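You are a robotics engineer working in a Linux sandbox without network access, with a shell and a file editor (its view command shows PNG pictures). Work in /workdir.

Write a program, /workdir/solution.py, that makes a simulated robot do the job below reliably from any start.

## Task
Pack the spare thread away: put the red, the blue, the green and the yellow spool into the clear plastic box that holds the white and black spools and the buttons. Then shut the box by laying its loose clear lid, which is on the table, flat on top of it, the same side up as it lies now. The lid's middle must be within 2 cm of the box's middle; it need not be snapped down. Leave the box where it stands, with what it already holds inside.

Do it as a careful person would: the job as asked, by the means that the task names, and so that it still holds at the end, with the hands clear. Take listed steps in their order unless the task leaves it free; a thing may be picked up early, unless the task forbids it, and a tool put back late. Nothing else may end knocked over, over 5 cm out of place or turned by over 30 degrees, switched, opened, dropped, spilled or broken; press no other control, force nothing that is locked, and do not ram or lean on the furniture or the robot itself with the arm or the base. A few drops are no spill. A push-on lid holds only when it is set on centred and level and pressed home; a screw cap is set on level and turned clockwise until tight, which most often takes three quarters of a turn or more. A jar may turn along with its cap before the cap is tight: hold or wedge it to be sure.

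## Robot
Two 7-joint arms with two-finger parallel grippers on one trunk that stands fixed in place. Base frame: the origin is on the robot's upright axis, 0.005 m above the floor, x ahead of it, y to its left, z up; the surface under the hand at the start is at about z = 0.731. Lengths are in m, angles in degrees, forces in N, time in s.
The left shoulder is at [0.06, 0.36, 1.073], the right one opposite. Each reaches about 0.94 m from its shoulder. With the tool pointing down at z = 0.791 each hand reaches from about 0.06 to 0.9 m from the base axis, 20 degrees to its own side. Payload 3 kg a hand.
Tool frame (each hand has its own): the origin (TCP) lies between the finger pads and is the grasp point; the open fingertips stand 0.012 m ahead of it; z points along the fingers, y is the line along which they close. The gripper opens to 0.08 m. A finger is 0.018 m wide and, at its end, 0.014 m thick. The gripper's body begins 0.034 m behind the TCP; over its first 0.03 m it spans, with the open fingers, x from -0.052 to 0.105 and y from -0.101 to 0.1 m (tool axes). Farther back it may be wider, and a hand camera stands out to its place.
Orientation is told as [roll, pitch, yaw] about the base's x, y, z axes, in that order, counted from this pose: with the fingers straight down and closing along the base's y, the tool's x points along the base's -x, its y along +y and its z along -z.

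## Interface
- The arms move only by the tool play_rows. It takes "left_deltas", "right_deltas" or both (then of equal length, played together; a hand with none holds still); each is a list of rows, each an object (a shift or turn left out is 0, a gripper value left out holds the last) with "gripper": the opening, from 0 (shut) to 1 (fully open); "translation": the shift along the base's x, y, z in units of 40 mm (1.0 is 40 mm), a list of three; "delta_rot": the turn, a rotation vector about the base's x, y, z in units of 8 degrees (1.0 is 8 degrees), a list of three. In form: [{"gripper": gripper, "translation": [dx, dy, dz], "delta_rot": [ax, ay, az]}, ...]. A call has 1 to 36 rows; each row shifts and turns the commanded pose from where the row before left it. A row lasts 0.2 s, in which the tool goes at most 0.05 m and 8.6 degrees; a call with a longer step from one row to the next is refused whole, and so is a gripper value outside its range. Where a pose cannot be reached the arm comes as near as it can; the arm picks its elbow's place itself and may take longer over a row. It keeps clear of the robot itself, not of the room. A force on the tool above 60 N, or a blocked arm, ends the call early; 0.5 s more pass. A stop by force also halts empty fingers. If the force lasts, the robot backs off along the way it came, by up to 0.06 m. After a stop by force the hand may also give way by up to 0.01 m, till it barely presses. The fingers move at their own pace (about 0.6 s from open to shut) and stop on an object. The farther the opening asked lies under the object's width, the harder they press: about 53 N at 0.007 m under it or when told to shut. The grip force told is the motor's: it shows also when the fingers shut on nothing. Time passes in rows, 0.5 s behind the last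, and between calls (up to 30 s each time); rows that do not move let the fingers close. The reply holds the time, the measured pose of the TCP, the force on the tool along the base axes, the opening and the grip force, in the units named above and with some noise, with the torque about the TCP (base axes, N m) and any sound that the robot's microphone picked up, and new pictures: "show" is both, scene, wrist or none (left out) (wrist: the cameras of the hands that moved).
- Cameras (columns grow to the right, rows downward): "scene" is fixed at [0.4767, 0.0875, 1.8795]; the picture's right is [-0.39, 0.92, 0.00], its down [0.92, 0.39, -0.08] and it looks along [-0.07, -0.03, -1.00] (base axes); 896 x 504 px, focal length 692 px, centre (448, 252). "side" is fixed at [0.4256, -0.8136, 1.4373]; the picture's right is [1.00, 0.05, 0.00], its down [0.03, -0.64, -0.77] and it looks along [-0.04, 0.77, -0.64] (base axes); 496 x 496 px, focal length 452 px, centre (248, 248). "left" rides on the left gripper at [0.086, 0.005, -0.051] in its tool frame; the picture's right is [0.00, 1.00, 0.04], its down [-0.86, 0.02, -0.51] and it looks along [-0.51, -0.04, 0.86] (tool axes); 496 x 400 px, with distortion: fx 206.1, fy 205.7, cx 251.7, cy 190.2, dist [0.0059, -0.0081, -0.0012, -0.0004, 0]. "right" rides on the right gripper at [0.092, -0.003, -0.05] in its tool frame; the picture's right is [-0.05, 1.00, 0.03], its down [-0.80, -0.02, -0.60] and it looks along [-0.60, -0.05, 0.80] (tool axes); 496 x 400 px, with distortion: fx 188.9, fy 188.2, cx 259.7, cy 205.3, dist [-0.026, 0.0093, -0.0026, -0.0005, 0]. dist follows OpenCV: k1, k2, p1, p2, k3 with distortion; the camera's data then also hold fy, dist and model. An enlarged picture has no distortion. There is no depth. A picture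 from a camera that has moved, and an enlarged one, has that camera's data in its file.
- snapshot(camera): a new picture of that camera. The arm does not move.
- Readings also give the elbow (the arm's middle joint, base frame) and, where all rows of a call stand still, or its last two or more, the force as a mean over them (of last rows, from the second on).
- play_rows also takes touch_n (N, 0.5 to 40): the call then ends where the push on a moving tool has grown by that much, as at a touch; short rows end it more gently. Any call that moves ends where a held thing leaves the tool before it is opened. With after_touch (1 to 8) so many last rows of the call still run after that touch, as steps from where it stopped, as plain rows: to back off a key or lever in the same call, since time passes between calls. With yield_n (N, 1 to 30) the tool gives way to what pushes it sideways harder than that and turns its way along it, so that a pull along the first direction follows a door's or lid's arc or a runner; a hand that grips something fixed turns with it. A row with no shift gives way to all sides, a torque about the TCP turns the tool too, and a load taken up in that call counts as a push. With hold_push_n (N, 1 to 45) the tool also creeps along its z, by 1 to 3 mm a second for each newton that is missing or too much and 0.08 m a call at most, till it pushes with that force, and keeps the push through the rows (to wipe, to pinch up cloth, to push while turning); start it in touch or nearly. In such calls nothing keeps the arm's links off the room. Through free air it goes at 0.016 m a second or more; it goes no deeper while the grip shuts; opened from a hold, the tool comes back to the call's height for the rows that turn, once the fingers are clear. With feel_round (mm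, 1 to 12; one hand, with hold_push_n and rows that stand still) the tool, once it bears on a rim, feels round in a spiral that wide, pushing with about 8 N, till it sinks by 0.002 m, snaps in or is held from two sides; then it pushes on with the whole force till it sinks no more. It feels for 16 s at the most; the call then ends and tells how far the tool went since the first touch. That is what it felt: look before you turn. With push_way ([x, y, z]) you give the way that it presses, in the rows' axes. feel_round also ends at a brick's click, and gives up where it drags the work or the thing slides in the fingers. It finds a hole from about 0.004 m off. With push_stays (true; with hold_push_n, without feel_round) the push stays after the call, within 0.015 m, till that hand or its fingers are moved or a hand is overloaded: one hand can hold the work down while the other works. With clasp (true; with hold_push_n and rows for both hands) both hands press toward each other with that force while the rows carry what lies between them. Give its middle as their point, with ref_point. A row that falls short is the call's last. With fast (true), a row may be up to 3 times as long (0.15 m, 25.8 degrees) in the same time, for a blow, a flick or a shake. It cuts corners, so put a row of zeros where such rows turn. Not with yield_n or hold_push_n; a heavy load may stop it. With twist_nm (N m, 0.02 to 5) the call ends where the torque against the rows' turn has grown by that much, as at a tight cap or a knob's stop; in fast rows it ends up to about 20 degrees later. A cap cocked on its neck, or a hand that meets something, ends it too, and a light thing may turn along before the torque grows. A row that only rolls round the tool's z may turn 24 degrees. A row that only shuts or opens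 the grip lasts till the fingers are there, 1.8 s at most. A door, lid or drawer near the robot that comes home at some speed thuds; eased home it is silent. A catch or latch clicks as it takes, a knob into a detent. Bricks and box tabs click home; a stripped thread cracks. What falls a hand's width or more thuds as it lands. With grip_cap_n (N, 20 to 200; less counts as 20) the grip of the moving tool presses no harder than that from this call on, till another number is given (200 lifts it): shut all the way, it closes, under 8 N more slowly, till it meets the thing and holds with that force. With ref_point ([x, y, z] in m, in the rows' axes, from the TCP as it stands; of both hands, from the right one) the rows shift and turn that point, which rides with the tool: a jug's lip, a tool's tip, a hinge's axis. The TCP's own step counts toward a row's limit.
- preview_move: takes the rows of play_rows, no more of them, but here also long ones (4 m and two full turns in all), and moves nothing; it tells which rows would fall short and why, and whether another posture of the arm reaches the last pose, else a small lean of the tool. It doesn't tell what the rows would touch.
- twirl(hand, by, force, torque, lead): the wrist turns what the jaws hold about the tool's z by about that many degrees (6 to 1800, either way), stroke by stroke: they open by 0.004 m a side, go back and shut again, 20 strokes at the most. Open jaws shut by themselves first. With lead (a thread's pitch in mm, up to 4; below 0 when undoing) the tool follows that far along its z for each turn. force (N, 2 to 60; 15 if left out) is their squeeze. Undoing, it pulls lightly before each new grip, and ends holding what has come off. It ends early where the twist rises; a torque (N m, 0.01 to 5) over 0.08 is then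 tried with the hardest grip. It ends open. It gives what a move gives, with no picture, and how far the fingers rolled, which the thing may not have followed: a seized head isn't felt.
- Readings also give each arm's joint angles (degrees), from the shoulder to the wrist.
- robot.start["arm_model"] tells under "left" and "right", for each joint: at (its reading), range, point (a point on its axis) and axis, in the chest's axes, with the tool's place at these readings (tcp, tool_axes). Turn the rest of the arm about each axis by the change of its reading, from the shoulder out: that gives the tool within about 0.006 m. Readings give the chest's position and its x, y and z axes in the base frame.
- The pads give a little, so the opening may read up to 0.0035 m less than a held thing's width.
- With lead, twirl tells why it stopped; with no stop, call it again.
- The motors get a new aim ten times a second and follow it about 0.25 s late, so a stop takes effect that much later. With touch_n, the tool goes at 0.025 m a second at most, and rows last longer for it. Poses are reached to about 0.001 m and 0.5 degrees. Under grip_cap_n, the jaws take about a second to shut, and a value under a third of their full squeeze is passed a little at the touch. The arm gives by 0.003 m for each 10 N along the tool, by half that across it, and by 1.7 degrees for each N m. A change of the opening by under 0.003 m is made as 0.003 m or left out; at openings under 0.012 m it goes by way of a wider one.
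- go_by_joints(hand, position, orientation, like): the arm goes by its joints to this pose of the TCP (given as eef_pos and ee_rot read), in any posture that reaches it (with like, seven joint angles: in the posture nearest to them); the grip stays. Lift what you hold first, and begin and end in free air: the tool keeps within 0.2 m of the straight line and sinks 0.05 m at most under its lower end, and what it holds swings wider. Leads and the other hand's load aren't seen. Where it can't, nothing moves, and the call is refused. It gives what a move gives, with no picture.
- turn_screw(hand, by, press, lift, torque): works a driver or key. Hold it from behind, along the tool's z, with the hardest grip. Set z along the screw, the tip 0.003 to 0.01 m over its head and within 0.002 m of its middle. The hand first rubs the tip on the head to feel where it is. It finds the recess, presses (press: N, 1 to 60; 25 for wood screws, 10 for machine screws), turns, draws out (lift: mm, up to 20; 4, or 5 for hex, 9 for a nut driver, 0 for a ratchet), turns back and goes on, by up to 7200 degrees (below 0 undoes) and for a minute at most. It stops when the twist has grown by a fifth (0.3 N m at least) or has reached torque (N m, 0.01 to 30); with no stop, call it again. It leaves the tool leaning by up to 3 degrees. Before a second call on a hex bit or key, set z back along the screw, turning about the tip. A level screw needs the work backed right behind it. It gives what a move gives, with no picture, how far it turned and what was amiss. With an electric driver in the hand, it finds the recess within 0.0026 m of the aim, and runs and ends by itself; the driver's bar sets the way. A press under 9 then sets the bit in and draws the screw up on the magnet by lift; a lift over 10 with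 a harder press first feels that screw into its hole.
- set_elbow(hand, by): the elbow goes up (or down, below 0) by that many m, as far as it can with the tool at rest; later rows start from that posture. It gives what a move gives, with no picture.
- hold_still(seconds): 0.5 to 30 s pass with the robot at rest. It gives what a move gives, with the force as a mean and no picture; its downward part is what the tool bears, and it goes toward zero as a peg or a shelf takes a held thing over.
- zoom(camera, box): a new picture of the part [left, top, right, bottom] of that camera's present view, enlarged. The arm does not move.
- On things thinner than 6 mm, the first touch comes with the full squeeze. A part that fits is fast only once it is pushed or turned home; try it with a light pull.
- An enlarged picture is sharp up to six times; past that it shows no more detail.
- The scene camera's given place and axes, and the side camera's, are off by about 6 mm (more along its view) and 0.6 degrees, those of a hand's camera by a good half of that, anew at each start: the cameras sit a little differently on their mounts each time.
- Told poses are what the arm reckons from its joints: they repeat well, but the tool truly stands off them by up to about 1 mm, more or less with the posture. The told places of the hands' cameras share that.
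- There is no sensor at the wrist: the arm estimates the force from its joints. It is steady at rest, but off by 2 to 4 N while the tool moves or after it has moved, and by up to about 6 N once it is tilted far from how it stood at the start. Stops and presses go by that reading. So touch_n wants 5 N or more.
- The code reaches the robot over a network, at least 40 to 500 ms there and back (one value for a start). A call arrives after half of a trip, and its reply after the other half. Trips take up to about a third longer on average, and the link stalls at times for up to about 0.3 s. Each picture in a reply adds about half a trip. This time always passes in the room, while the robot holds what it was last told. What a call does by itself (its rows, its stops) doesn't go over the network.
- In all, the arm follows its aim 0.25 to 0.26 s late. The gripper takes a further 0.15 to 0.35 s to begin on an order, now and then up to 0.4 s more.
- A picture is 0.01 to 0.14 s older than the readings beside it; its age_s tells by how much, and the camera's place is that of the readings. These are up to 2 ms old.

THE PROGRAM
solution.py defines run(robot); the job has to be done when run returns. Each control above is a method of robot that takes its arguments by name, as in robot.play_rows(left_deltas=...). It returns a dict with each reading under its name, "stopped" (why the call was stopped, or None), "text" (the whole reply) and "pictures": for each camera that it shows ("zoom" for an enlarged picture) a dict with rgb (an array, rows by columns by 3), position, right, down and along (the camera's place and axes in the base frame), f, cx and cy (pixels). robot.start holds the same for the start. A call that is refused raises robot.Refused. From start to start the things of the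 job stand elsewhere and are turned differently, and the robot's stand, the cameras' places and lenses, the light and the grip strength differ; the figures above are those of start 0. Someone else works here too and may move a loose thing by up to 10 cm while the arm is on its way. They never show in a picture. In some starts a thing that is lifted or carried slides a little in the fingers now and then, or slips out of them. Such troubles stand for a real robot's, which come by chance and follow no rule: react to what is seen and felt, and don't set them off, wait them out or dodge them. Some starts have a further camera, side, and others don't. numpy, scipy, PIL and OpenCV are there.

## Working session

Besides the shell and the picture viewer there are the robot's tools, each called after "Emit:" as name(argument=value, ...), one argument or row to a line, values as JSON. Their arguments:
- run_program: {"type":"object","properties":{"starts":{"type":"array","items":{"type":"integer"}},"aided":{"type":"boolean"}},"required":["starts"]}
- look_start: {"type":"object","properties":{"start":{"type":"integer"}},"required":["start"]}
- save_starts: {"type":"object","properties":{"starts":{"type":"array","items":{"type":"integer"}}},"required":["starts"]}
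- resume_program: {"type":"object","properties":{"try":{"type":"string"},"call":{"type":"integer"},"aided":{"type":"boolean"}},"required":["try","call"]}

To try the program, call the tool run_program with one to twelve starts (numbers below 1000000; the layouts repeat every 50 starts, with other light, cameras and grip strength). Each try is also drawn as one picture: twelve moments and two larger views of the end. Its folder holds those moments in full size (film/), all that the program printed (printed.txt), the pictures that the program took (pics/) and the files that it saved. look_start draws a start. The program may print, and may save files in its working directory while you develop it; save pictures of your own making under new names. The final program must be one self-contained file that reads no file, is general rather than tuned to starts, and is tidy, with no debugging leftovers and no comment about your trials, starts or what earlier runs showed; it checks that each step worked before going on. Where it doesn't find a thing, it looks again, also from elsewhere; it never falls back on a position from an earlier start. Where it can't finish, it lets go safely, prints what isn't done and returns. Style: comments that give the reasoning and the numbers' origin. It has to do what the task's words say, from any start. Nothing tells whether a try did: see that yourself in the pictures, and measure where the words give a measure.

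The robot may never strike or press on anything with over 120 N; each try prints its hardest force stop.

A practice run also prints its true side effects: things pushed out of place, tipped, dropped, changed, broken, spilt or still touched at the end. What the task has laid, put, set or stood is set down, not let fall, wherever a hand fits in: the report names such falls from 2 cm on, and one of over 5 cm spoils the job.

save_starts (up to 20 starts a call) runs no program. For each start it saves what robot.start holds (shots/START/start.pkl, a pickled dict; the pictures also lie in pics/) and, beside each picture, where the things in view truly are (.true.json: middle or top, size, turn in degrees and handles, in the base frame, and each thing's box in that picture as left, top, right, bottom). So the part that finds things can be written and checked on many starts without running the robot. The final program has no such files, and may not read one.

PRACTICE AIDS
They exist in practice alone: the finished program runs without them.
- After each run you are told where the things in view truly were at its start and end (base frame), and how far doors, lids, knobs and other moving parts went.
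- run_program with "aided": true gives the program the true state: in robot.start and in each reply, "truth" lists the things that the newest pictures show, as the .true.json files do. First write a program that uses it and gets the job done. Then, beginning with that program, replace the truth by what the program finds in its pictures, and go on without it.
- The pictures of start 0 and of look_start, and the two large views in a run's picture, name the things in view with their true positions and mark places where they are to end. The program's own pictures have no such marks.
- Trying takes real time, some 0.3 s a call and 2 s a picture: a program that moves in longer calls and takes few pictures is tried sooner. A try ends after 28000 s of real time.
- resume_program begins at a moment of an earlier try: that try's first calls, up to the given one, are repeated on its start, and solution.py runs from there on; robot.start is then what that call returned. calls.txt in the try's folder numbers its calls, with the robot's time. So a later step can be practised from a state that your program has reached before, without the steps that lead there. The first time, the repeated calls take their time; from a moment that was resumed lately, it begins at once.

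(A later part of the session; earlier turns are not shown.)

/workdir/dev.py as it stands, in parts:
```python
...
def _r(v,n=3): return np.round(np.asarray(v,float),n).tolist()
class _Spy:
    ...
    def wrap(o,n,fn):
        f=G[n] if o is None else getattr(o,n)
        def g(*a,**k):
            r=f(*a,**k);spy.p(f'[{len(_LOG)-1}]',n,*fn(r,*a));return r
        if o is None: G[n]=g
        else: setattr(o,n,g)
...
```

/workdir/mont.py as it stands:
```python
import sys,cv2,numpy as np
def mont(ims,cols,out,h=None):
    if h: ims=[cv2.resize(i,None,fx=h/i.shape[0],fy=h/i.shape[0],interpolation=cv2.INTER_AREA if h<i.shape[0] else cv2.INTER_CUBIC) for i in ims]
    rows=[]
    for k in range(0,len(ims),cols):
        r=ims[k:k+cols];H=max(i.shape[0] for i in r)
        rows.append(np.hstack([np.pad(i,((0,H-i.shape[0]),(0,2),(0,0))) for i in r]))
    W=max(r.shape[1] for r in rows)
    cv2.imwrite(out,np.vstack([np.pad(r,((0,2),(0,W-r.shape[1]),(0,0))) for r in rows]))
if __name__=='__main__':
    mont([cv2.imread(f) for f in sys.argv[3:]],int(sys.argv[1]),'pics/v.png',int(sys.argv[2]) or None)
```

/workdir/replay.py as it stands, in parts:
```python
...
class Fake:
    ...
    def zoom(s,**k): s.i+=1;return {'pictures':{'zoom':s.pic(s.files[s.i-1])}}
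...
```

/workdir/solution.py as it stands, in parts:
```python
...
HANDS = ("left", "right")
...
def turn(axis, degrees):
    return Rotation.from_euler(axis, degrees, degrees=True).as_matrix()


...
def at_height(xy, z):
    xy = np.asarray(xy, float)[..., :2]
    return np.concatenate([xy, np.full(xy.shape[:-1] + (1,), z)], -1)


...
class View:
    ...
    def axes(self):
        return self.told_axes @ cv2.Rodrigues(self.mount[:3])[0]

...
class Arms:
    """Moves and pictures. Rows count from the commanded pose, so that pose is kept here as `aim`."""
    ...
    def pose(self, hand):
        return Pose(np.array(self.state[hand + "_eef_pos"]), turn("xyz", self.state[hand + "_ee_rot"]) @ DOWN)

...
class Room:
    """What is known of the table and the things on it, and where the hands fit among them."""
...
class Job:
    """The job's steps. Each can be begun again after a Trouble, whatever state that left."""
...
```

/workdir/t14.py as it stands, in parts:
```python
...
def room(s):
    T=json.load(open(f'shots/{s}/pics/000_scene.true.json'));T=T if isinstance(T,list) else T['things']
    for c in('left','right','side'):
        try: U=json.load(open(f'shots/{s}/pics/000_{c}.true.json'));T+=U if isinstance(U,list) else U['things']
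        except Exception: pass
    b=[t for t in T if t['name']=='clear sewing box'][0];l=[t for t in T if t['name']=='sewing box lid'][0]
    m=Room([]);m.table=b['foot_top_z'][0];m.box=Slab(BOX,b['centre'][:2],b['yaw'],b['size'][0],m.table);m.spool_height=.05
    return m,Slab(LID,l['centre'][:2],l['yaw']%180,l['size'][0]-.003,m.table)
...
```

```bash
cd /workdir && for s in 1021 1018; do grep -E 'squeeze|feel|lid_path|best_push|lid_around|find_lid|TEXT|STOP' runs/039_start$s/log.txt | sed 's/squeeze//; s/, /,/g' | cut -c1-170; echo; done
```

```text
55|104.0 [19] find_lid ('err',[1.3,0.6,-0.2,-3.0])
55|104.0 [19] best_push 0.014 ('right',[0.426,-0.267,0.751],[-0.002,-0.066,0.0],-0.82,0.0)
60|120.9 STOP play_rows stopped in row 32 (right hand): the force on the tool changed by as much as was asked; the commanded
60|120.9 [19] feel r [0.4,-0.3,3.4] [1.3,-2.2,1.6] 0.0799
73|141.6 [22] find_lid ('err',[0.5,-0.4,-0.0,-2.8])
73|141.6 [22] best_push 0.006 None
83|160.0 [24] lid_around ('err',[0.5,-0.4,-0.0,-2.8]) [0.0,-0.0,0.0]
88|165.3 [26] lid_around ('err',[0.5,-0.4,-0.0,-2.8]) [0.0,-0.0,0.0]
90|177.0 STOP play_rows stopped in row 28 (left hand): the force on the tool changed by as much as was asked; the commanded 
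90|177.0 [26] feel l [0.6,0.1,3.6] [0.6,1.9,0.6] 0.0
93|189.3 STOP play_rows stopped in row 31 (right hand): the force on the tool changed by as much as was asked; the commanded
93|189.3 [26] feel r [-0.1,0.2,3.5] [-0.4,-0.3,3.1] 0.0799
96|194.4 [26]  11.6 [-0.0,10.0,4.0] [0.0,-13.0,-4.0]
96|194.4 [26]  INFO ([1.0,-0.0,-1.0],np.float64(0.0),0) ([4.1,-0.2,0.1],[0.2,-0.3,0.1]) ([-4.4,-1.4,1.1],[-0.3,0.3,0.1])
97|195.8 [26]  13.5 [-3.0,12.0,4.0] [1.0,-15.0,-3.0]
97|195.8 [26]  INFO ([1.0,-0.0,-1.0],np.float64(0.0),0) ([4.5,-0.1,0.2],[0.2,-0.4,0.0]) ([-5.4,-1.4,1.3],[-0.3,0.4,0.1])
98|197.2 [26]  15.2 [-3.0,13.0,4.0] [1.0,-17.0,-4.0]
98|197.2 [26]  INFO ([1.0,-0.0,-1.0],np.float64(0.0),0) ([5.3,-0.2,0.3],[0.2,-0.4,0.0]) ([-6.4,-1.4,1.7],[-0.3,0.4,0.1])
99|198.7 [26]  17.6 [-3.0,16.0,5.0] [1.0,-19.0,-4.0]
99|198.7 [26]  INFO ([1.0,-0.0,-1.0],np.float64(0.0),0) ([5.8,-0.2,0.4],[0.2,-0.5,0.0]) ([-7.3,-1.5,1.4],[-0.3,0.5,0.1])
100|200.0 [26]  20.1 [-4.0,19.0,6.0] [2.0,-21.0,-4.0]
100|200.0 [26]  INFO ([1.0,-0.0,-1.0],np.float64(0.0),0) ([6.3,-0.4,0.5],[0.2,-0.6,0.0]) ([-8.2,-1.6,1.9],[-0.4,0.6,0.1])
100|200.0 [26] lid_path [0.419,-0.448] [0.492,-0.321] [0.511,-0.097] 7 0.0 fault 0.006 far True
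101|204.0 [26]  19.0 [-2.0,18.0,-2.0] [2.0,-20.0,-4.0]
101|204.0 [26]  INFO ([2.0,-1.0,-3.0],np.float64(0.0),1) ([7.4,-0.9,-4.3],[0.3,-1.0,0.3]) ([-6.5,-1.8,1.4],[-0.5,0.5,0.1])
102|206.6 [26]  20.3 [-6.0,18.0,-1.0] [2.0,-23.0,-2.0]
102|206.6 [26]  INFO ([3.0,-1.0,-3.0],np.float64(0.4),1) ([8.0,-0.9,-4.6],[0.6,-1.2,0.3]) ([-6.4,-1.3,1.3],[-0.6,0.6,0.1])
103|208.9 [26]  18.3 [-4.0,16.0,-1.0] [2.0,-21.0,-2.0]
103|208.9 [26]  INFO ([3.0,-1.0,-3.0],np.float64(-0.2),1) ([7.8,-0.7,-4.2],[0.4,-1.0,-0.2]) ([-6.4,-1.4,1.2],[-0.3,0.5,-0.0])
104|211.1 [26]  -0.7 [0.0,-3.0,-1.0] [-1.0,-2.0,-3.0]
104|211.1 [26]  INFO ([-27.0,12.0,-93.0],np.float64(-5.8),0) ([0.2,0.3,-0.5],[0.1,0.3,0.2]) ([0.1,-0.2,-0.8],[0.1,0.1,0.1])
104|211.1 [26]  -0.7 [0.0,-3.0,-1.0] [-1.0,-2.0,-3.0]
104|211.1 [26]  INFO ([-27.0,12.0,-93.0],np.float64(-5.8),0) ([0.2,0.3,-0.5],[0.1,0.3,0.2]) ([0.1,-0.2,-0.8],[0.1,0.1,0.1])

55|99.0 [19] find_lid ('err',[0.4,0.1,-0.4,-2.6])
55|99.0 [19] best_push 0.006 None
64|116.9 [21] lid_around ('err',[0.4,0.1,-0.4,-2.6]) [0.0,-0.0,0.0]
69|122.3 [23] lid_around ('err',[0.4,0.1,-0.4,-2.6]) [0.0,-0.0,0.0]
71|134.4 STOP play_rows stopped in row 32 (left hand): the force on the tool changed by as much as was asked; the commanded 
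71|134.4 [23] feel l [0.5,0.1,4.4] [-0.7,-1.1,2.9] 0.0
74|146.6 STOP play_rows stopped in row 30 (right hand): the force on the tool changed by as much as was asked; the commanded
74|146.6 [23] feel r [0.3,0.6,3.9] [0.2,-0.5,0.9] 0.0799
77|151.5 [23]  12.5 [-4.0,12.0,3.0] [1.0,-13.0,-0.0]
77|151.5 [23]  INFO ([-0.0,-2.0,-0.0],np.float64(0.4),0) ([3.7,-0.4,0.1],[0.0,-0.2,-0.4]) ([-5.2,0.3,1.2],[-0.3,0.3,0.3])
78|152.7 [23]  15.3 [-5.0,15.0,4.0] [2.0,-16.0,-1.0]
78|152.7 [23]  INFO ([-0.0,-2.0,1.0],np.float64(0.4),0) ([4.2,-0.6,0.2],[0.0,-0.3,-0.4]) ([-6.1,0.4,1.9],[-0.3,0.4,0.2])
79|154.0 [23]  16.2 [-6.0,16.0,4.0] [1.0,-16.0,-0.0]
79|154.0 [23]  INFO ([-0.0,-2.0,-0.0],np.float64(0.4),0) ([5.1,-0.7,-0.0],[0.0,-0.3,-0.4]) ([-7.0,-0.4,1.7],[-0.3,0.5,0.4])
80|155.3 [23]  18.8 [-6.0,19.0,5.0] [2.0,-18.0,-0.0]
80|155.3 [23]  INFO ([-0.0,-2.0,-0.0],np.float64(0.4),0) ([5.4,-0.7,0.3],[0.1,-0.4,-0.5]) ([-8.0,-0.3,1.5],[-0.3,0.5,0.3])
81|156.5 [23]  20.4 [-7.0,20.0,5.0] [2.0,-20.0,-0.0]
81|156.5 [23]  INFO ([-0.0,-2.0,-0.0],np.float64(0.4),0) ([6.1,-0.8,0.4],[0.1,-0.5,-0.5]) ([-9.0,-0.3,1.6],[-0.3,0.6,0.3])
81|156.5 [23] lid_path [0.581,-0.441] [0.615,-0.25] [0.672,0.083] 0 0.0 fault 0.006 far True
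82|160.7 [23]  20.7 [-5.0,21.0,-2.0] [3.0,-20.0,-1.0]
82|160.7 [23]  INFO ([-0.0,-2.0,-2.0],np.float64(0.4),1) ([6.3,-1.6,-4.5],[0.1,-0.9,-0.3]) ([-8.4,0.2,0.4],[-0.4,0.6,-0.0])
83|163.2 [23]  18.2 [-5.0,19.0,-1.0] [2.0,-17.0,-0.0]
83|163.2 [23]  INFO ([0.0,-2.0,-2.0],np.float64(0.4),1) ([6.3,-1.2,-4.1],[0.2,-0.7,-0.4]) ([-8.6,-0.2,0.5],[-0.3,0.6,0.1])
84|165.6 [23]  17.3 [-3.0,18.0,-0.0] [1.0,-17.0,-2.0]
84|165.6 [23]  INFO ([0.0,-3.0,-3.0],np.float64(0.4),1) ([6.8,-1.8,-4.2],[0.2,-0.7,-0.3]) ([-8.0,-0.9,0.2],[-0.3,0.5,0.2])
85|168.1 [23]  17.2 [-5.0,16.0,-2.0] [1.0,-18.0,-0.0]
85|168.1 [23]  INFO ([1.0,-3.0,-3.0],np.float64(0.4),1) ([6.8,-1.3,-3.5],[0.2,-0.7,-0.2]) ([-8.1,-0.6,0.0],[-0.2,0.4,0.2])
86|170.6 [23]  18.4 [-5.0,18.0,-1.0] [2.0,-19.0,-2.0]
86|170.6 [23]  INFO ([1.0,-3.0,-2.0],np.float64(0.4),1) ([6.8,-1.9,-3.5],[0.1,-0.6,-0.1]) ([-8.1,-0.8,-0.2],[-0.2,0.4,0.1])
87|173.1 [23]  17.9 [-3.0,18.0,-2.0] [1.0,-18.0,0.0]
87|173.1 [23]  INFO ([0.0,-3.0,-2.0],np.float64(0.4),1) ([6.5,-1.8,-3.4],[0.2,-0.5,-0.2]) ([-8.4,-1.1,0.1],[-0.1,0.4,0.2])
88|175.6 [23]  17.3 [-3.0,16.0,-1.0] [0.0,-18.0,-1.0]
88|175.6 [23]  INFO ([1.0,-3.0,-3.0],np.float64(0.4),1) ([6.7,-0.9,-3.6],[0.2,-0.4,-0.1]) ([-7.8,-1.2,-0.7],[-0.1,0.4,0.4])
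89|178.1 [23]  17.4 [-4.0,17.0,-2.0] [2.0,-17.0,-1.0]
89|178.1 [23]  INFO ([0.0,-3.0,-3.0],np.float64(0.4),1) ([5.9,-1.4,-2.3],[0.3,-0.3,-0.1]) ([-8.8,-1.8,-0.9],[-0.0,0.5,0.4])
90|180.5 [23]  15.5 [-4.0,16.0,-2.0] [0.0,-15.0,-2.0]
90|180.5 [23]  INFO ([0.0,-3.0,-3.0],np.float64(0.4),1) ([6.1,-1.5,-2.9],[0.3,-0.3,-0.1]) ([-8.5,-2.2,-1.2],[-0.0,0.4,0.5])
91|183.0 [23]  15.6 [-4.0,15.0,-2.0] [0.0,-16.0,-1.0]
91|183.0 [23]  INFO ([-0.0,-4.0,-3.0],np.float64(0.4),1) ([5.9,-1.5,-1.9],[0.2,-0.2,-0.1]) ([-8.5,-2.6,-1.6],[-0.0,0.5,0.5])
92|185.4 [23]  14.9 [-3.0,15.0,-2.0] [1.0,-15.0,-1.0]
92|185.4 [23]  INFO ([0.0,-4.0,-3.0],np.float64(0.4),2) ([5.7,-1.5,-1.4],[0.2,-0.1,0.0]) ([-8.7,-2.9,-1.7],[-0.0,0.5,0.6])
93|187.9 [23]  15.2 [-3.0,16.0,-2.0] [1.0,-15.0,-0.0]
93|187.9 [23]  INFO ([0.0,-5.0,-4.0],np.float64(0.4),2) ([5.8,-1.7,-1.4],[0.1,-0.2,-0.0]) ([-8.9,-3.4,-2.2],[-0.0,0.5,0.6])
107|208.7 [27] lid_around ('err',[-1.5,1.4,-0.4,-3.0]) [2.0,2.0,2.0]
```

```bash
cd /workdir && tail -12 runs/039_start1021/calls.txt && cat src/*.py > solution.py && cat >> solution.py <<'E'

def run(robot):
    a=Arms(robot);S=robot.start
    def show(S):
        T=robot.snapshot(camera='right')['truth'];t=[t for t in T if t['name']=='sewing box lid'][0]
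        print(t['centre'],t['yaw'],t['tilt'])
        for h in HANDS: print('  ',S[h+'_eef_pos'],S[h+'_ee_rot'],S[h+'_force'],S[h+'_joint angles'])
    show(robot.hold_still(seconds=.5))
    for c in HANDS: robot.zoom(camera=c,box=[100,200,400,400])
    for i in range(5):
        row=[{'translation':[.014/5/.04,.032/5/.04,0]}]
        show(robot.play_rows(left_deltas=row,right_deltas=row))
E
```

```text
104 200.0 s play_rows
105 200.2 s snapshot
106 204.0 s play_rows
107 204.2 s snapshot
108 206.6 s play_rows
109 206.8 s snapshot
110 208.9 s play_rows
111 209.2 s snapshot
112 211.1 s play_rows
113 211.4 s snapshot
114 211.9 s snapshot
115 215.0 s play_rows
```

Emit:
resume_program(
  try="039_start1021",
  call=110,
  aided=true,
)

```text
start 1021: the program ran to its end; ended at 218 s after 14 calls; force stops 0; side effects: sewing box/cap was dropped, not set down; sewing box lid was let fall 8 cm into its place; picture: runs/040_start1021/film.png
truly, at the start (base frame, m): thread spool middle [0.412, 0.357, 0.76], turned -101.0 degrees; clear sewing box middle [0.51, -0.098, 0.772], turned -85.0 degrees; thread spool middle [0.432, 0.144, 0.76], turned 29.0 degrees; thread spool middle [0.408, 0.241, 0.76], turned 119.0 degrees; thread spool middle [0.561, 0.39, 0.76], turned -114.0 degrees; sewing box lid middle [0.42, -0.393, 0.74], turned -92.0 degrees; lid middle [0.894, -0.129, 0.85], turned -89.0 degrees; thread spool middle [0.53, -0.096, 0.763], turned -85.0 degrees; small steel dish middle [0.752, -0.139, 0.749], turned -105.0 degrees; cleaning brush middle [0.708, -0.046, 0.743], turned 8.0 degrees; coat button middle [0.528, -0.14, 0.741], turned -85.0 degrees; coat button middle [0.531, -0.172, 0.741], turned -85.0 degrees; cross-head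 screwdriver middle [0.748, 0.002, 0.741], turned -2.0 degrees; black test lead plug middle [0.699, -0.33, 0.772], turned -92.0 degrees; thread spool middle [0.473, -0.062, 0.763], turned -85.0 degrees; scrap tray middle [0.688, 0.32, 0.75], turned -86.0 degrees
truly, at the end (base frame, m): thread spool middle [0.412, 0.357, 0.76], turned -101.0 degrees; clear sewing box middle [0.51, -0.098, 0.772], turned -85.0 degrees; thread spool middle [0.432, 0.144, 0.76], turned 29.0 degrees; thread spool middle [0.408, 0.241, 0.76], turned 119.0 degrees; thread spool middle [0.561, 0.39, 0.76], turned -114.0 degrees; sewing box lid middle [0.472, -0.38, 0.74], turned -96.0 degrees; coat button middle [0.487, -0.175, 0.741], turned -85.0 degrees; coat button middle [0.485, -0.143, 0.741], turned -85.0 degrees; coat button middle [0.531, -0.172, 0.741], turned -85.0 degrees; coat button middle [0.528, -0.14, 0.741], turned -85.0 degrees; thread spool middle [0.53, -0.096, 0.763], turned -85.0 degrees; thread spool middle [0.473, -0.062, 0.763], turned -85.0 degrees; red test lead plug middle [0.698, -0.361, 0.772], turned -92.0 degrees; black test lead plug middle [0.699, -0.33, 0.772], turned -92.0 degrees; red test lead middle [0.752, -0.456, 0.741]; multimeter dial middle [0.75, -0.348, 0.768], turned to 0.0 degrees (shut 0.0, open 100.0)
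truly, parts that move: multimeter dial turns from 0 (shut) to 100 (open) degrees: 0 at the start, 0 to 0 on the way, 0 at the end; kitchen scale tare button slides from 0 (shut) to 2 (open) mm: -0 at the start, -0 to -0 on the way, -0 at the end
[0.472, -0.38, 0.74] -96.0 0
   [0.4312, -0.2677, 0.8456] [16.4, -14.0, -74.4] [-0.7, -0.8, -1.3] [79.7, 44.3, -21.4, 97.4, 1.2, 24.2, -7.2]
   [0.4709, -0.4944, 0.8403] [0.0, -2.0, 89.1] [-0.7, -1.3, 0.6] [-21.7, 8.3, 3.4, 149.8, 3.8, 22.6, -111.0]
[0.472, -0.38, 0.74] -96.0 0
   [0.4348, -0.2611, 0.8455] [16.4, -14.0, -74.4] [-1.7, -0.6, -1.3] [80.5, 44.0, -22.6, 98.7, 3.3, 23.4, -9.1]
   [0.4732, -0.4886, 0.8402] [0.1, -2.1, 89.1] [-1.2, -1.0, 0.9] [-21.2, 8.4, 3.7, 149.7, 3.7, 22.6, -110.0]
[0.472, -0.38, 0.74] -96.0 0
   [0.437, -0.2551, 0.8452] [16.4, -14.0, -74.4] [0.5, 1.7, -2.3] [80.3, 43.4, -22.6, 99.8, 3.2, 22.7, -9.4]
   [0.4756, -0.4825, 0.8402] [0.1, -2.1, 89.0] [-0.6, -1.0, 1.2] [-20.6, 8.4, 4.0, 149.7, 3.6, 22.6, -109.1]
[0.472, -0.38, 0.74] -96.0 0
   [0.4393, -0.249, 0.8452] [16.4, -14.1, -74.4] [-0.1, -0.1, -0.5] [79.9, 42.8, -22.5, 101.0, 3.1, 22.0, -9.9]
   [0.4789, -0.4753, 0.8403] [0.1, -2.1, 89.1] [-1.0, -2.6, 0.6] [-20.0, 8.6, 4.3, 149.4, 3.5, 22.7, -108.0]
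[0.472, -0.38, 0.74] -96.0 0
   [0.4424, -0.2418, 0.8449] [16.4, -14.0, -74.4] [0.0, 0.5, -0.6] [79.5, 42.1, -22.5, 102.2, 3.0, 21.4, -10.3]
   [0.4818, -0.4696, 0.8402] [0.1, -2.1, 89.1] [-1.1, -2.0, 0.9] [-19.4, 8.7, 4.6, 149.3, 3.4, 22.7, -107.1]
[0.472, -0.38, 0.74] -96.0 0
   [0.4457, -0.2356, 0.8451] [16.4, -14.0, -74.4] [-1.1, 2.0, 0.8] [79.1, 41.6, -22.4, 103.2, 2.9, 20.8, -10.9]
   [0.4849, -0.4635, 0.84] [0.1, -2.1, 89.0] [-1.3, -1.9, 0.9] [-18.9, 8.9, 4.9, 149.0, 3.2, 22.8, -106.1]
```

```bash
cd /workdir && awk 'NR>355{printf "%s:%.1f%s ", $1,$2-p,substr($4,1,1)} {p=$2}' runs/038_start1021/calls.txt; ls runs/038_start1021/film; P=runs/038_start1021/pics; ls $P | grep png | awk -F_ '$1>330{printf "%s ",$1}'
```

```text
356:0.4z 357:5.0p 358:6.8p 359:1.0p 360:4.3p 361:6.5p 362:1.0p 363:1.2h 364:2.8p 365:1.0p 366:1.1p 367:1.0p 368:3.6p 369:1.8p 370:1.8p 371:2.9p 372:1.6p 373:2.4g 374:2.8g 375:1.3h 376:0.3z 377:1.6g 378:1.3h 379:0.2z 380:5.6g 381:0.3z 382:9.0g 383:1.3h 384:0.2z 385:1.6g 386:1.4h 387:0.2z 388:7.2g 389:0.3z 390:4.4g 391:1.3h 392:0.3z 393:1.7g 394:1.3h 395:0.3z 396:1.9p 397:3.1g 398:1.7p 399:3.0p 400:6.5p 401:1.0p 402:1.1p 403:2.8p 404:1.1p 405:2.3p 406:4.3g 407:0.3z 408:3.9g 409:1.4h 410:0.3z 411:1.6g 412:1.3h 413:0.2z 414:1.9p 415:3.1g 416:1.0p 417:0.9p 418:4.9g 419:1.0p 420:1.3p 421:1.3h 422:0.3z 423:1.4h 424:0.3z 425:2.4p 426:1.3h 427:0.3z 428:1.4h 429:0.3z 430:5.1p 431:6.9p 432:0.9p 433:4.4p 434:6.5p 435:1.0p 436:1.2h 437:2.8p 438:0.9p 439:1.1p 440:1.0p 441:1.0p 442:3.6p 443:1.7p 444:1.8p 445:2.1p 446:1.8p 447:2.9p 448:1.6p 449:2.5g 450:2.7g 451:1.3h 452:0.3z 453:1.6g 454:1.3h 455:0.3z 456:5.6g 457:0.2z 458:8.4g 459:1.3h 460:0.3z 461:1.6g 462:1.3h 463:0.3z 464:6.4g 465:0.3z 466:4.2g 467:1.3h 468:0.3z 469:1.5g 470:1.2h 471:0.3z 472:1.6p 473:2.3g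 474:1.4p 475:8.0p 476:7.9p 477:7.3p 478:7.1p 479:2.2p 480:2.9g 481:0.3z 482:4.3g 483:1.2h 484:0.3z 485:1.4g 486:1.3h 487:0.2z 488:1.9p 489:3.1g 490:1.8p 491:3.0p 492:7.0p 493:1.0p 494:1.0p 495:3.2p 496:1.1p 497:2.2p 498:4.3g 499:0.3z 500:4.1g 501:1.3h 502:0.2z 503:1.4g 504:1.3h 505:0.3z 506:2.4p 507:3.0g 508:0.9p 509:1.0p 510:5.5g 511:1.0p 512:1.4p 513:1.3h 514:0.2z 515:1.4h 516:0.3z 517:2.5p 518:1.3h 519:0.3z 520:1.4h 521:0.2z 522:5.0p 523:7.2p 524:0.9p 525:4.4p 526:6.7p 527:1.0p 528:1.3h 529:2.5p 530:1.1p 531:1.0p 532:0.9p 533:1.0p 534:3.6p 535:1.8p 536:1.8p 537:1.8p 538:1.9p 539:2.0p 540:3.0p 541:1.5p 542:2.6g 543:2.5g 544:1.3h 545:0.2z 546:1.7g 547:1.3h 548:0.2z 549:6.0g 550:0.4z 551:9.0g 552:1.4h 553:0.2z 554:1.9g 555:1.3h 556:0.2z 557:7.0g 558:0.2z 559:4.7g 560:1.2h 561:0.3z 562:1.7g 563:1.3h 564:0.3z 565:4.5g 566:0.3z 567:4.8g 568:1.4h 569:0.3z 570:1.4g 571:1.3h 572:0.3z 573:4.5g 00_0s.png
01_36s.png
02_79s.png
03_134s.png
04_196s.png
05_280s.png
06_396s.png
07_555s.png
08_770s.png
09_905s.png
10_1063s.png
11_1190s.png
346 349 352 355 358 360 363 367 379 383 386 395 397 400 402 423 427 429 432 435 437 440 443 456 459 462 472 474 477 479 503 506 508 511 514 516 520 523 533 537 540 552 555 558 568 570 573 575 600 603 605 608 611 613 616 619 621 625 628 
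```

```bash
cd /workdir && cat src/*.py > solution.py && cat >> solution.py <<'E'

def run(robot):
    for i in range(14):
        c=HANDS[i%2]
        S=robot.zoom(camera=c,box=[130,230,370,400]);t=[t for t in S['truth'] if t['name']=='sewing box lid']
        S=robot.hold_still(seconds=.5)
        print(S['clock'],t and [t[0][k] for k in('centre','yaw','tilt','foot_top_z')],*[(S[h+'_eef_pos'],S[h+'_force']) for h in HANDS])
        if t and t[0]['centre'][2]<.8: break
E
```

```text
(no output)
```

Emit:
resume_program(
  try="039_start1021",
  call=106,
  aided=true,
)

```text
start 1021: the program ran to its end; ended at 219 s after 18 calls; force stops 0; side effects: sewing box/cap was dropped, not set down; sewing box lid was let fall 9 cm into its place; picture: runs/041_start1021/film.png
truly, at the start (base frame, m): thread spool middle [0.412, 0.357, 0.76], turned -101.0 degrees; clear sewing box middle [0.51, -0.098, 0.772], turned -85.0 degrees; thread spool middle [0.432, 0.144, 0.76], turned 29.0 degrees; thread spool middle [0.408, 0.241, 0.76], turned 119.0 degrees; thread spool middle [0.561, 0.39, 0.76], turned -114.0 degrees; sewing box lid middle [0.42, -0.393, 0.74], turned -92.0 degrees; lid middle [0.894, -0.129, 0.85], turned -89.0 degrees; thread spool middle [0.53, -0.096, 0.763], turned -85.0 degrees; small steel dish middle [0.752, -0.139, 0.749], turned -105.0 degrees; cleaning brush middle [0.708, -0.046, 0.743], turned 8.0 degrees; coat button middle [0.528, -0.14, 0.741], turned -85.0 degrees; coat button middle [0.531, -0.172, 0.741], turned -85.0 degrees; cross-head screwdriver middle [0.748, 0.002, 0.741], turned -2.0 degrees; black test lead plug middle [0.699, -0.33, 0.772], turned -92.0 degrees; thread spool middle [0.473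, -0.062, 0.763], turned -85.0 degrees; scrap tray middle [0.688, 0.32, 0.75], turned -86.0 degrees
truly, at the end (base frame, m): thread spool middle [0.412, 0.357, 0.76], turned -101.0 degrees; clear sewing box middle [0.51, -0.098, 0.772], turned -85.0 degrees; thread spool middle [0.432, 0.144, 0.76], turned 29.0 degrees; thread spool middle [0.408, 0.241, 0.76], turned 119.0 degrees; thread spool middle [0.561, 0.39, 0.76], turned -114.0 degrees; sewing box lid middle [0.419, -0.447, 0.74], turned -92.0 degrees; coat button middle [0.487, -0.175, 0.741], turned -85.0 degrees; coat button middle [0.485, -0.143, 0.741], turned -85.0 degrees; coat button middle [0.531, -0.172, 0.741], turned -85.0 degrees; coat button middle [0.528, -0.14, 0.741], turned -85.0 degrees; thread spool middle [0.53, -0.096, 0.763], turned -85.0 degrees; thread spool middle [0.473, -0.062, 0.763], turned -85.0 degrees; black test lead plug middle [0.699, -0.33, 0.772], turned -92.0 degrees; red test lead plug middle [0.698, -0.361, 0.772], turned -92.0 degrees; red test lead middle [0.752, -0.456, 0.741]; multimeter dial middle [0.75, -0.348, 0.768], turned to 0.0 degrees (shut 0.0, open 100.0)
truly, parts that move: multimeter dial turns from 0 (shut) to 100 (open) degrees: 0 at the start, 0 to 0 on the way, 0 at the end; kitchen scale tare button slides from 0 (shut) to 2 (open) mm: -0 at the start, -0 to -0 on the way, -0 at the end
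205.6 [[0.421, -0.446, 0.83], -92.0, 1, [0.823, 0.838]] ([0.3826, -0.3239, 0.8411], [-1.4, 20.8, -2.5]) ([0.4174, -0.5654, 0.8424], [2.0, -20.5, -1.3])
207.2 [[0.421, -0.446, 0.83], -92.0, 2, [0.823, 0.838]] ([0.3826, -0.3239, 0.8411], [-1.4, 20.8, -2.6]) ([0.4174, -0.5654, 0.8424], [1.9, -20.5, -1.2])
209.0 [[0.421, -0.446, 0.83], -92.0, 2, [0.823, 0.838]] ([0.3826, -0.3239, 0.8411], [-1.4, 20.7, -2.6]) ([0.4174, -0.5654, 0.8424], [1.8, -20.4, -1.2])
210.9 [[0.421, -0.446, 0.83], -92.0, 2, [0.823, 0.838]] ([0.3826, -0.3239, 0.8411], [-1.3, 20.8, -2.6]) ([0.4174, -0.5654, 0.8424], [1.9, -20.4, -1.3])
212.5 [[0.421, -0.446, 0.83], -92.0, 2, [0.823, 0.838]] ([0.3826, -0.3239, 0.8411], [-1.3, 20.7, -2.6]) ([0.4174, -0.5654, 0.8424], [1.9, -20.4, -1.3])
214.2 [[0.421, -0.446, 0.83], -92.0, 2, [0.823, 0.838]] ([0.3826, -0.3239, 0.8411], [-1.3, 20.7, -2.5]) ([0.4174, -0.5654, 0.8424], [1.9, -20.4, -1.4])
215.8 [[0.421, -0.446, 0.83], -92.0, 2, [0.823, 0.838]] ([0.3826, -0.3239, 0.8411], [-1.3, 20.7, -2.5]) ([0.4174, -0.5654, 0.8424], [1.9, -20.5, -1.4])
217.4 [[0.42, -0.446, 0.83], -92.0, 2, [0.823, 0.838]] ([0.3809, -0.3308, 0.8454], [-0.2, 1.0, -0.2]) ([0.4159, -0.5592, 0.8403], [-0.4, -1.6, 0.8])
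219.1 [[0.419, -0.447, 0.74], -92.0, 0, [0.735, 0.744]] ([0.3809, -0.3307, 0.8454], [-0.3, 1.0, -0.1]) ([0.4159, -0.5592, 0.8403], [-0.4, -1.5, 0.7])
```

```bash
cd /workdir && P=runs/041_start1021/pics; ls $P | grep png | tr '\n' ' '; python mont.py 3 400 $(ls $P/*zoom.png | sed -n '1p;5p;7p;2p;6p;8p')
```

```text
133_zoom.png 135_zoom.png 137_zoom.png 139_zoom.png 142_zoom.png 144_zoom.png 146_zoom.png 148_zoom.png 150_zoom.png 
```

View /workdir/pics/v.png

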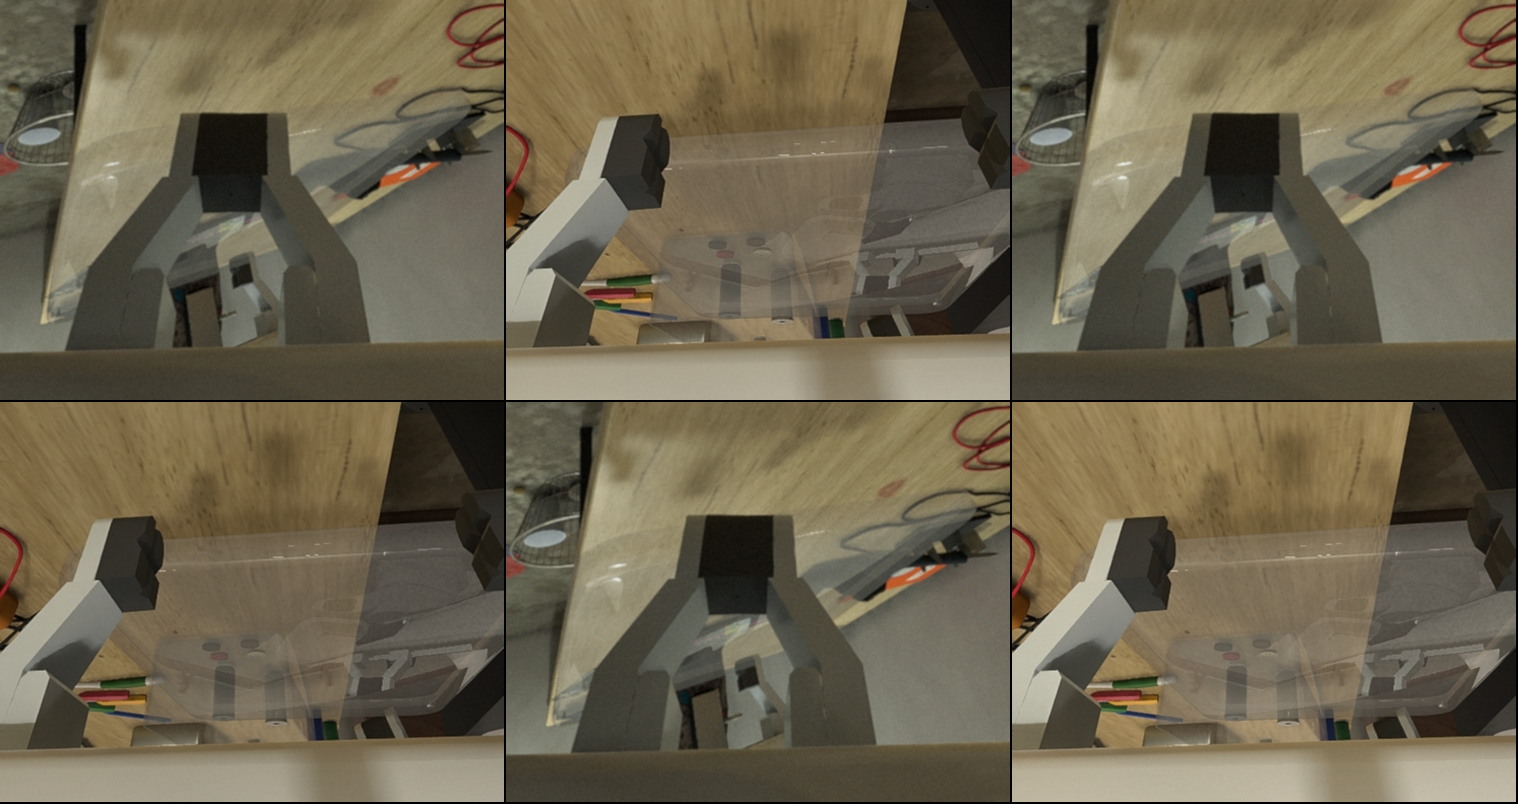

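```bash
cd /workdir && awk 'NR>48&&NR<160{printf "%.1f%s ", $2-p,substr($4,1,1)} {p=$2}' runs/038_start1021/calls.txt; cat > hook_hold.py <<'E'
    Room.missing=lambda m:[]
    def lidinfo(r,j,l,i):
        a=j.arms;T=spy.r.snapshot(camera='right')['truth'];t=[t for t in T if t['name']=='sewing box lid'];R=turn('z',l.yaw)
        return ['INFO',t and (_r((t[0]['centre']-at_height(l.centre,l.foot+.0045))@R*1000,0),round(float(t[0]['yaw']-l.yaw+90)%180-90,1),t[0]['tilt'])]+[(_r((a.pose(h).place-a.aim[h].place)@R*1000,1),_r(Rotation.from_matrix(a.pose(h).axes@a.aim[h].axes.T).as_rotvec(degrees=True)@R,1)) for h in HANDS]
    wrap(Job,'squeeze',lidinfo)
    _sq=Job.squeeze
    def sq(j,l,i):
        if l.foot>j.room.box.top: j.arms.state=spy.hold_still(seconds=6)
        return _sq(j,l,i)
    Job.squeeze=sq
    _ll=Job.lay_lid
    def ll(j,l):
        try: _ll(j,l)
        except Trouble as t:
            if 'slipped' in str(t): raise RuntimeError('slipped')
            raise
    Job.lay_lid=ll
E
cat src_bak5/*.py > solution.py; sed "/#HOOK/r hook_hold.py" dev.py >> solution.py
```

```text
0.2z 0.8z 5.1g 1.4p 1.4p 1.0p 1.2h 0.3z 1.8p 1.2h 0.2z 1.2p 8.0p 1.0p 1.3p 2.3p 2.9p 1.3h 0.3z 4.5p 5.8p 1.4p 1.9p 1.8p 4.2g 5.1g 1.3h 0.3z 1.6g 1.3h 0.2z 4.4g 1.4p 1.4p 1.0p 1.2h 0.4z 1.7p 1.3h 0.2z 1.2p 8.0p 0.9p 1.9p 2.2p 4.1p 1.2h 0.3z 4.5p 5.8p 1.2p 2.0p 1.9p 4.0g 1.2h 0.3z 1.8g 1.2h 0.4z 5.5g 1.3p 1.2p 1.0p 1.2h 0.4z 1.7p 1.3h 0.2z 1.2p 8.0p 0.9p 2.1p 2.3p 4.6p 1.3h 0.2z 4.5p 5.6p 1.9p 2.0p 1.7p 4.1g 1.3h 0.3z 1.6g 1.3h 0.3z 6.4g 4.3g 1.4p 1.3p 1.0p 1.3h 0.2z 1.8p 1.3h 0.3z 1.2p 8.0p 1.0p 1.6p 2.4p 3.6p 1.3h 0.2z 4.5p 6.0p 1.3p 2.0p 1.8p 4.3g 
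```

Emit:
run_program(
  starts=[1021,1018],
  aided=true,
)

```text
start 1021: the program ran to its end; ended at 334 s after 153 calls; force stops 0; side effects: none; picture: runs/042_start1021/film.png
truly, at the start (base frame, m): thread spool middle [0.412, 0.357, 0.76], turned -101.0 degrees; clear sewing box middle [0.51, -0.098, 0.772], turned -85.0 degrees; thread spool middle [0.432, 0.144, 0.76], turned 29.0 degrees; thread spool middle [0.408, 0.241, 0.76], turned 119.0 degrees; thread spool middle [0.561, 0.39, 0.76], turned -114.0 degrees; sewing box lid middle [0.42, -0.393, 0.74], turned -92.0 degrees; lid middle [0.894, -0.129, 0.85], turned -89.0 degrees; thread spool middle [0.53, -0.096, 0.763], turned -85.0 degrees; small steel dish middle [0.752, -0.139, 0.749], turned -105.0 degrees; cleaning brush middle [0.708, -0.046, 0.743], turned 8.0 degrees; coat button middle [0.528, -0.14, 0.741], turned -85.0 degrees; coat button middle [0.531, -0.172, 0.741], turned -85.0 degrees; cross-head screwdriver middle [0.748, 0.002, 0.741], turned -2.0 degrees; black test lead plug middle [0.699, -0.33, 0.772], turned -92.0 degrees; thread spool middle [0.473, -0.062, 0.763], turned -85.0 degrees; scrap tray middle [0.688, 0.32, 0.75], turned -86.0 degrees
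truly, at the end (base frame, m): thread spool middle [0.412, 0.357, 0.76], turned -101.0 degrees; clear sewing box middle [0.51, -0.097, 0.772], turned -85.0 degrees; thread spool middle [0.432, 0.144, 0.76], turned 29.0 degrees; thread spool middle [0.408, 0.241, 0.76], turned 119.0 degrees; thread spool middle [0.561, 0.39, 0.76], turned -114.0 degrees; sewing box lid middle [0.51, -0.097, 0.809], turned -85.0 degrees
truly, parts that move: multimeter dial turns from 0 (shut) to 100 (open) degrees: 0 at the start, 0 to 0 on the way, 0 at the end; kitchen scale tare button slides from 0 (shut) to 2 (open) mm: -0 at the start, -0 to -0 on the way, -0 at the end

start 1018: the program ran to its end; ended at 597 s after 265 calls; force stops 0; side effects: none; picture: runs/042_start1018/film.png
truly, at the start (base frame, m): thread spool middle [0.53, 0.124, 0.823], turned 70.0 degrees; clear sewing box middle [0.673, 0.082, 0.834], turned -87.0 degrees; thread spool middle [0.546, 0.388, 0.823], turned -172.0 degrees; thread spool middle [0.561, 0.446, 0.823], turned 27.0 degrees; thread spool middle [0.662, 0.378, 0.823], turned -68.0 degrees; sewing box lid middle [0.581, -0.441, 0.8], turned -87.0 degrees; coat button middle [0.645, 0.0, 0.801], turned -87.0 degrees; coat button middle [0.692, 0.002, 0.801], turned -87.0 degrees; thread spool middle [0.693, 0.083, 0.828], turned -87.0 degrees; coat button middle [0.643, 0.034, 0.801], turned -87.0 degrees; coat button middle [0.69, 0.036, 0.801], turned -87.0 degrees; thread spool middle [0.634, 0.122, 0.828], turned -87.0 degrees; cross-head screwdriver middle [0.866, 0.004, 0.801], turned 12.0 degrees; small steel dish middle [0.89, -0.15, 0.81], turned -62.0 degrees; star screwdriver middle [0.893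, 0.039, 0.801], turned 4.0 degrees; cleaning brush middle [0.907, -0.048, 0.804], turned 35.0 degrees
truly, at the end (base frame, m): thread spool middle [0.53, 0.124, 0.823], turned 70.0 degrees; clear sewing box middle [0.672, 0.083, 0.834], turned -87.0 degrees; thread spool middle [0.546, 0.388, 0.823], turned -172.0 degrees; thread spool middle [0.561, 0.446, 0.823], turned 27.0 degrees; thread spool middle [0.662, 0.378, 0.823], turned -68.0 degrees; sewing box lid middle [0.668, 0.084, 0.875], turned -87.0 degrees
truly, parts that move: multimeter dial turns from 0 (shut) to 100 (open) degrees: 0 at the start, 0 to 0 on the way, 0 at the end
Looking again: the box doesn't show under the lid
```

```bash
cd /workdir && for s in 1021 1018; do grep -E 'INFO|lid_path|best_push|lid_around|find_lid|TEXT|box_in' runs/042_start$s/log.txt | sed 's/squeeze//; s/, /,/g' | cut -c1-150 | awk '!/INFO/ || (n++%5==0)'; echo; done; cat t14.py; cat t38.py; cat t39.py; cat runs/034_start44/printed.txt | cut -c1-140
```

```text
55|101.6 [19] find_lid ('err',[0.9,0.7,-0.2,-2.7])
55|101.6 [19] best_push 0.014 ('right',[0.426,-0.267,0.751],[-0.003,-0.066,0.0],-0.82,0.0)
73|139.5 [22] find_lid ('err',[0.7,-0.4,-0.0,-2.7])
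73|139.5 [22] best_push 0.0 None
84|158.5 [24] lid_around ('err',[0.7,-0.4,-0.0,-2.7]) [0.0,0.0,0.0]
89|163.8 [26] lid_around ('err',[0.7,-0.4,-0.0,-2.7]) [0.0,0.0,0.0]
97|193.0 [26]  INFO ([-1.0,1.0,-0.0],1.0,0) ([4.2,-1.9,0.0],[0.1,-0.5,-0.1]) ([-5.6,-0.6,0.8],[-0.3,0.3,0.4])
99|195.8 [26] lid_path [0.42,-0.448] [0.492,-0.321] [0.51,-0.097] 7 0.0 fault 0.0 far True
105|225.2 [26]  INFO ([1.0,1.0,-2.0],0.8,1) ([7.5,-3.0,-4.2],[0.1,-0.9,-0.0]) ([-6.2,-0.4,0.5],[-0.1,0.6,0.5])
115|270.4 [26]  INFO ([1.0,3.0,-2.0],0.7,0) ([7.6,-2.1,-2.4],[0.3,-0.6,-0.1]) ([-5.8,-0.1,0.0],[-0.0,0.3,0.6])
124|306.2 [27] box_in_place False
126|308.3 [28] box_in_place True
137|327.6 [30] lid_around ('err',[0.4,-0.2,-0.3,-2.3]) [0.0,0.0,0.0]

55|100.9 [19] find_lid ('err',[0.1,0.2,-0.4,-2.8])
55|100.9 [19] best_push 0.0 None
64|118.1 [21] lid_around ('err',[2.1,0.2,-0.4,-2.8]) [2.0,0.0,0.0]
69|123.4 [23] lid_around ('err',[0.1,0.2,-2.4,-2.8]) [0.0,0.0,-2.0]
77|154.0 [23]  INFO ([-1.0,1.0,1.0],0.4,0) ([4.2,-2.9,0.1],[-0.2,-0.2,-0.2]) ([-5.9,0.7,1.4],[-0.0,0.4,0.3])
80|157.8 [23] lid_path [0.581,-0.441] [0.614,-0.25] [0.672,0.083] 0 0.007 fault 0.0 far True
84|177.9 [23]  INFO ([-1.0,2.0,-2.0],0.4,1) ([7.0,-3.6,-2.8],[-0.1,-0.6,0.0]) ([-8.6,1.4,0.6],[-0.0,0.6,0.6])
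94|224.0 [23]  INFO ([-1.0,-0.0,-4.0],0.4,1) ([6.8,-3.1,-1.9],[-0.1,-0.3,0.1]) ([-9.0,-0.6,-1.4],[0.2,0.5,0.5])
104|270.3 [23]  INFO ([-2.0,-2.0,-3.0],0.4,2) ([6.7,-2.3,-0.8],[-0.2,-0.1,0.2]) ([-9.0,-2.6,-1.8],[0.3,0.6,0.5])
105|270.3 [24] box_in_place False
107|272.3 [25] box_in_place False
109|273.9 [26] box_in_place False
132|332.4 [28] lid_around None None
148|368.0 [34] find_lid ('err',[-0.1,0.2,0.0,-2.7])
148|368.0 [34] best_push 0.006 ('right',[0.592,-0.579,0.811],[-0.001,0.026,0.0],-0.82,0.0)
166|402.7 [37] find_lid ('err',[-0.4,0.1,0.5,-2.7])
166|402.7 [37] best_push 0.0 None
175|417.4 [39] lid_around ('err',[-0.4,0.1,0.5,-2.7]) [0.0,0.0,0.0]
180|422.9 [41] lid_around ('err',[-0.4,0.1,0.5,-2.7]) [0.0,0.0,0.0]
191|456.5 [41]  INFO ([-1.0,2.0,1.0],0.5,0) ([6.9,-3.5,0.0],[0.0,-0.5,0.2]) ([-8.5,0.6,1.8],[-0.0,0.5,0.7])
191|456.5 [41] lid_path [0.584,-0.43] [0.616,-0.243] [0.673,0.083] -1 0.0 fault 0.0 far True
201|504.1 [41]  INFO ([0.0,2.0,-4.0],0.8,1) ([8.6,-3.2,-2.7],[0.1,-0.5,0.6]) ([-7.0,1.3,-0.8],[-0.2,0.4,0.7])
211|550.1 [41]  INFO ([2.0,2.0,-4.0],1.2,1) ([9.7,-2.2,-1.8],[0.1,-0.4,0.7]) ([-5.9,1.2,-1.4],[0.1,0.6,0.8])
216|568.5 [42] box_in_place False
218|570.4 [43] box_in_place False
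220|572.0 [44] box_in_place True
231|591.6 [46] lid_around ('err',[0.6,1.4,-0.4,-3.1]) [-4.0,2.0,0.0]

from lib import *
import json
def room(s):
    T=json.load(open(f'shots/{s}/pics/000_scene.true.json'));T=T if isinstance(T,list) else T['things']
    for c in('left','right','side'):
        try: U=json.load(open(f'shots/{s}/pics/000_{c}.true.json'));T+=U if isinstance(U,list) else U['things']
        except Exception: pass
    b=[t for t in T if t['name']=='clear sewing box'][0];l=[t for t in T if t['name']=='sewing box lid'][0]
    m=Room([]);m.table=b['foot_top_z'][0];m.box=Slab(BOX,b['centre'][:2],b['yaw'],b['size'][0],m.table);m.spool_height=.05
    return m,Slab(LID,l['centre'][:2],l['yaw']%180,l['size'][0]-.003,m.table)
if __name__=='__main__':
  m,lid=room(6);print(m.table,lid.centre,lid.yaw,lid.half,m.box.centre,m.box.yaw)
  for k in range(4):
    for hand in HANDS:
        print(k,hand,*[f"lean {lean}: {m.clearance(p,OPEN):.3f} {posture(hand,p)[0]:.3f} {posture(hand,p)[1]:.0f} f{m.fault(hand,p):.3f};" for lean in(2,-20,-35,-50) for p in[edge_pose(lid,k,.016,lean)]])
from lib import *
R={h:[] for h in HANDS}
for d in glob.glob('shots/*/start.pkl'):
    s=pickle.load(open(d,'rb'))
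    for h in HANDS:
        A=turn("xyz",s[h+"_ee_rot"])@DOWN;p=s['pictures'][h]
        R[h].append(np.r_[(np.array(p['position'])-s[h+'_eef_pos'])@A,np.array(p['along'])@A])
for h in HANDS: a=np.array(R[h]);print(h,len(a),a.min(0),a.max(0),a.mean(0),sep='\n')
from lib import *
ims=[]
for n,cam in ((0,'scene'),(3,'scene'),(5,'scene'),(0,'side')):
    s=pickle.load(open(f'shots/{n}/start.pkl','rb'));v=View(s['pictures'][cam],np.zeros(6))
    for h in HANDS:
        A=turn("xyz",s[h+"_ee_rot"])@DOWN;P=np.array(s[h+'_eef_pos'])
        g=np.stack(np.meshgrid(np.arange(-0.02, 0.16, 0.0008),np.arange(-.09,.09,.0008),[-.068],indexing="ij"), -1)[:,:,0]
        im=np.ascontiguousarray(cv2.remap(v.rgb,v.pixel(g@A.T+P).astype(np.float32),None,cv2.INTER_CUBIC).clip(0,255).astype(np.uint8)[...,::-1])
        for y in(-.03,.03): cv2.circle(im,(int((y+.09)/.0008),int(.13/.0008)),2,(0,0,255),-1)
        ims.append(im)
cv2.imwrite('pics/v.png',np.vstack([np.hstack(ims[:4]),np.hstack(ims[4:])]))
Looking again: a move was stopped: stopped in row 17 (left hand): the force on the tool changed by as much as was asked; the commanded pose 
Looking again: a finger came down on the lid or on something else
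Looking again: a pose was out of reach
Looking again: a move was stopped: stopped in row 16 (left hand): the force on the tool changed by as much as was asked; the commanded pose 
Looking again: a move was stopped: stopped in row 16 (left hand): the force on the tool changed by as much as was asked; the commanded pose 
Looking again: a move was stopped: stopped in row 16 (left hand): the force on the tool changed by as much as was asked; the commanded pose 
Looking again: a move was stopped: stopped in row 17 (left hand): the force on the tool changed by as much as was asked; the commanded pose 
```

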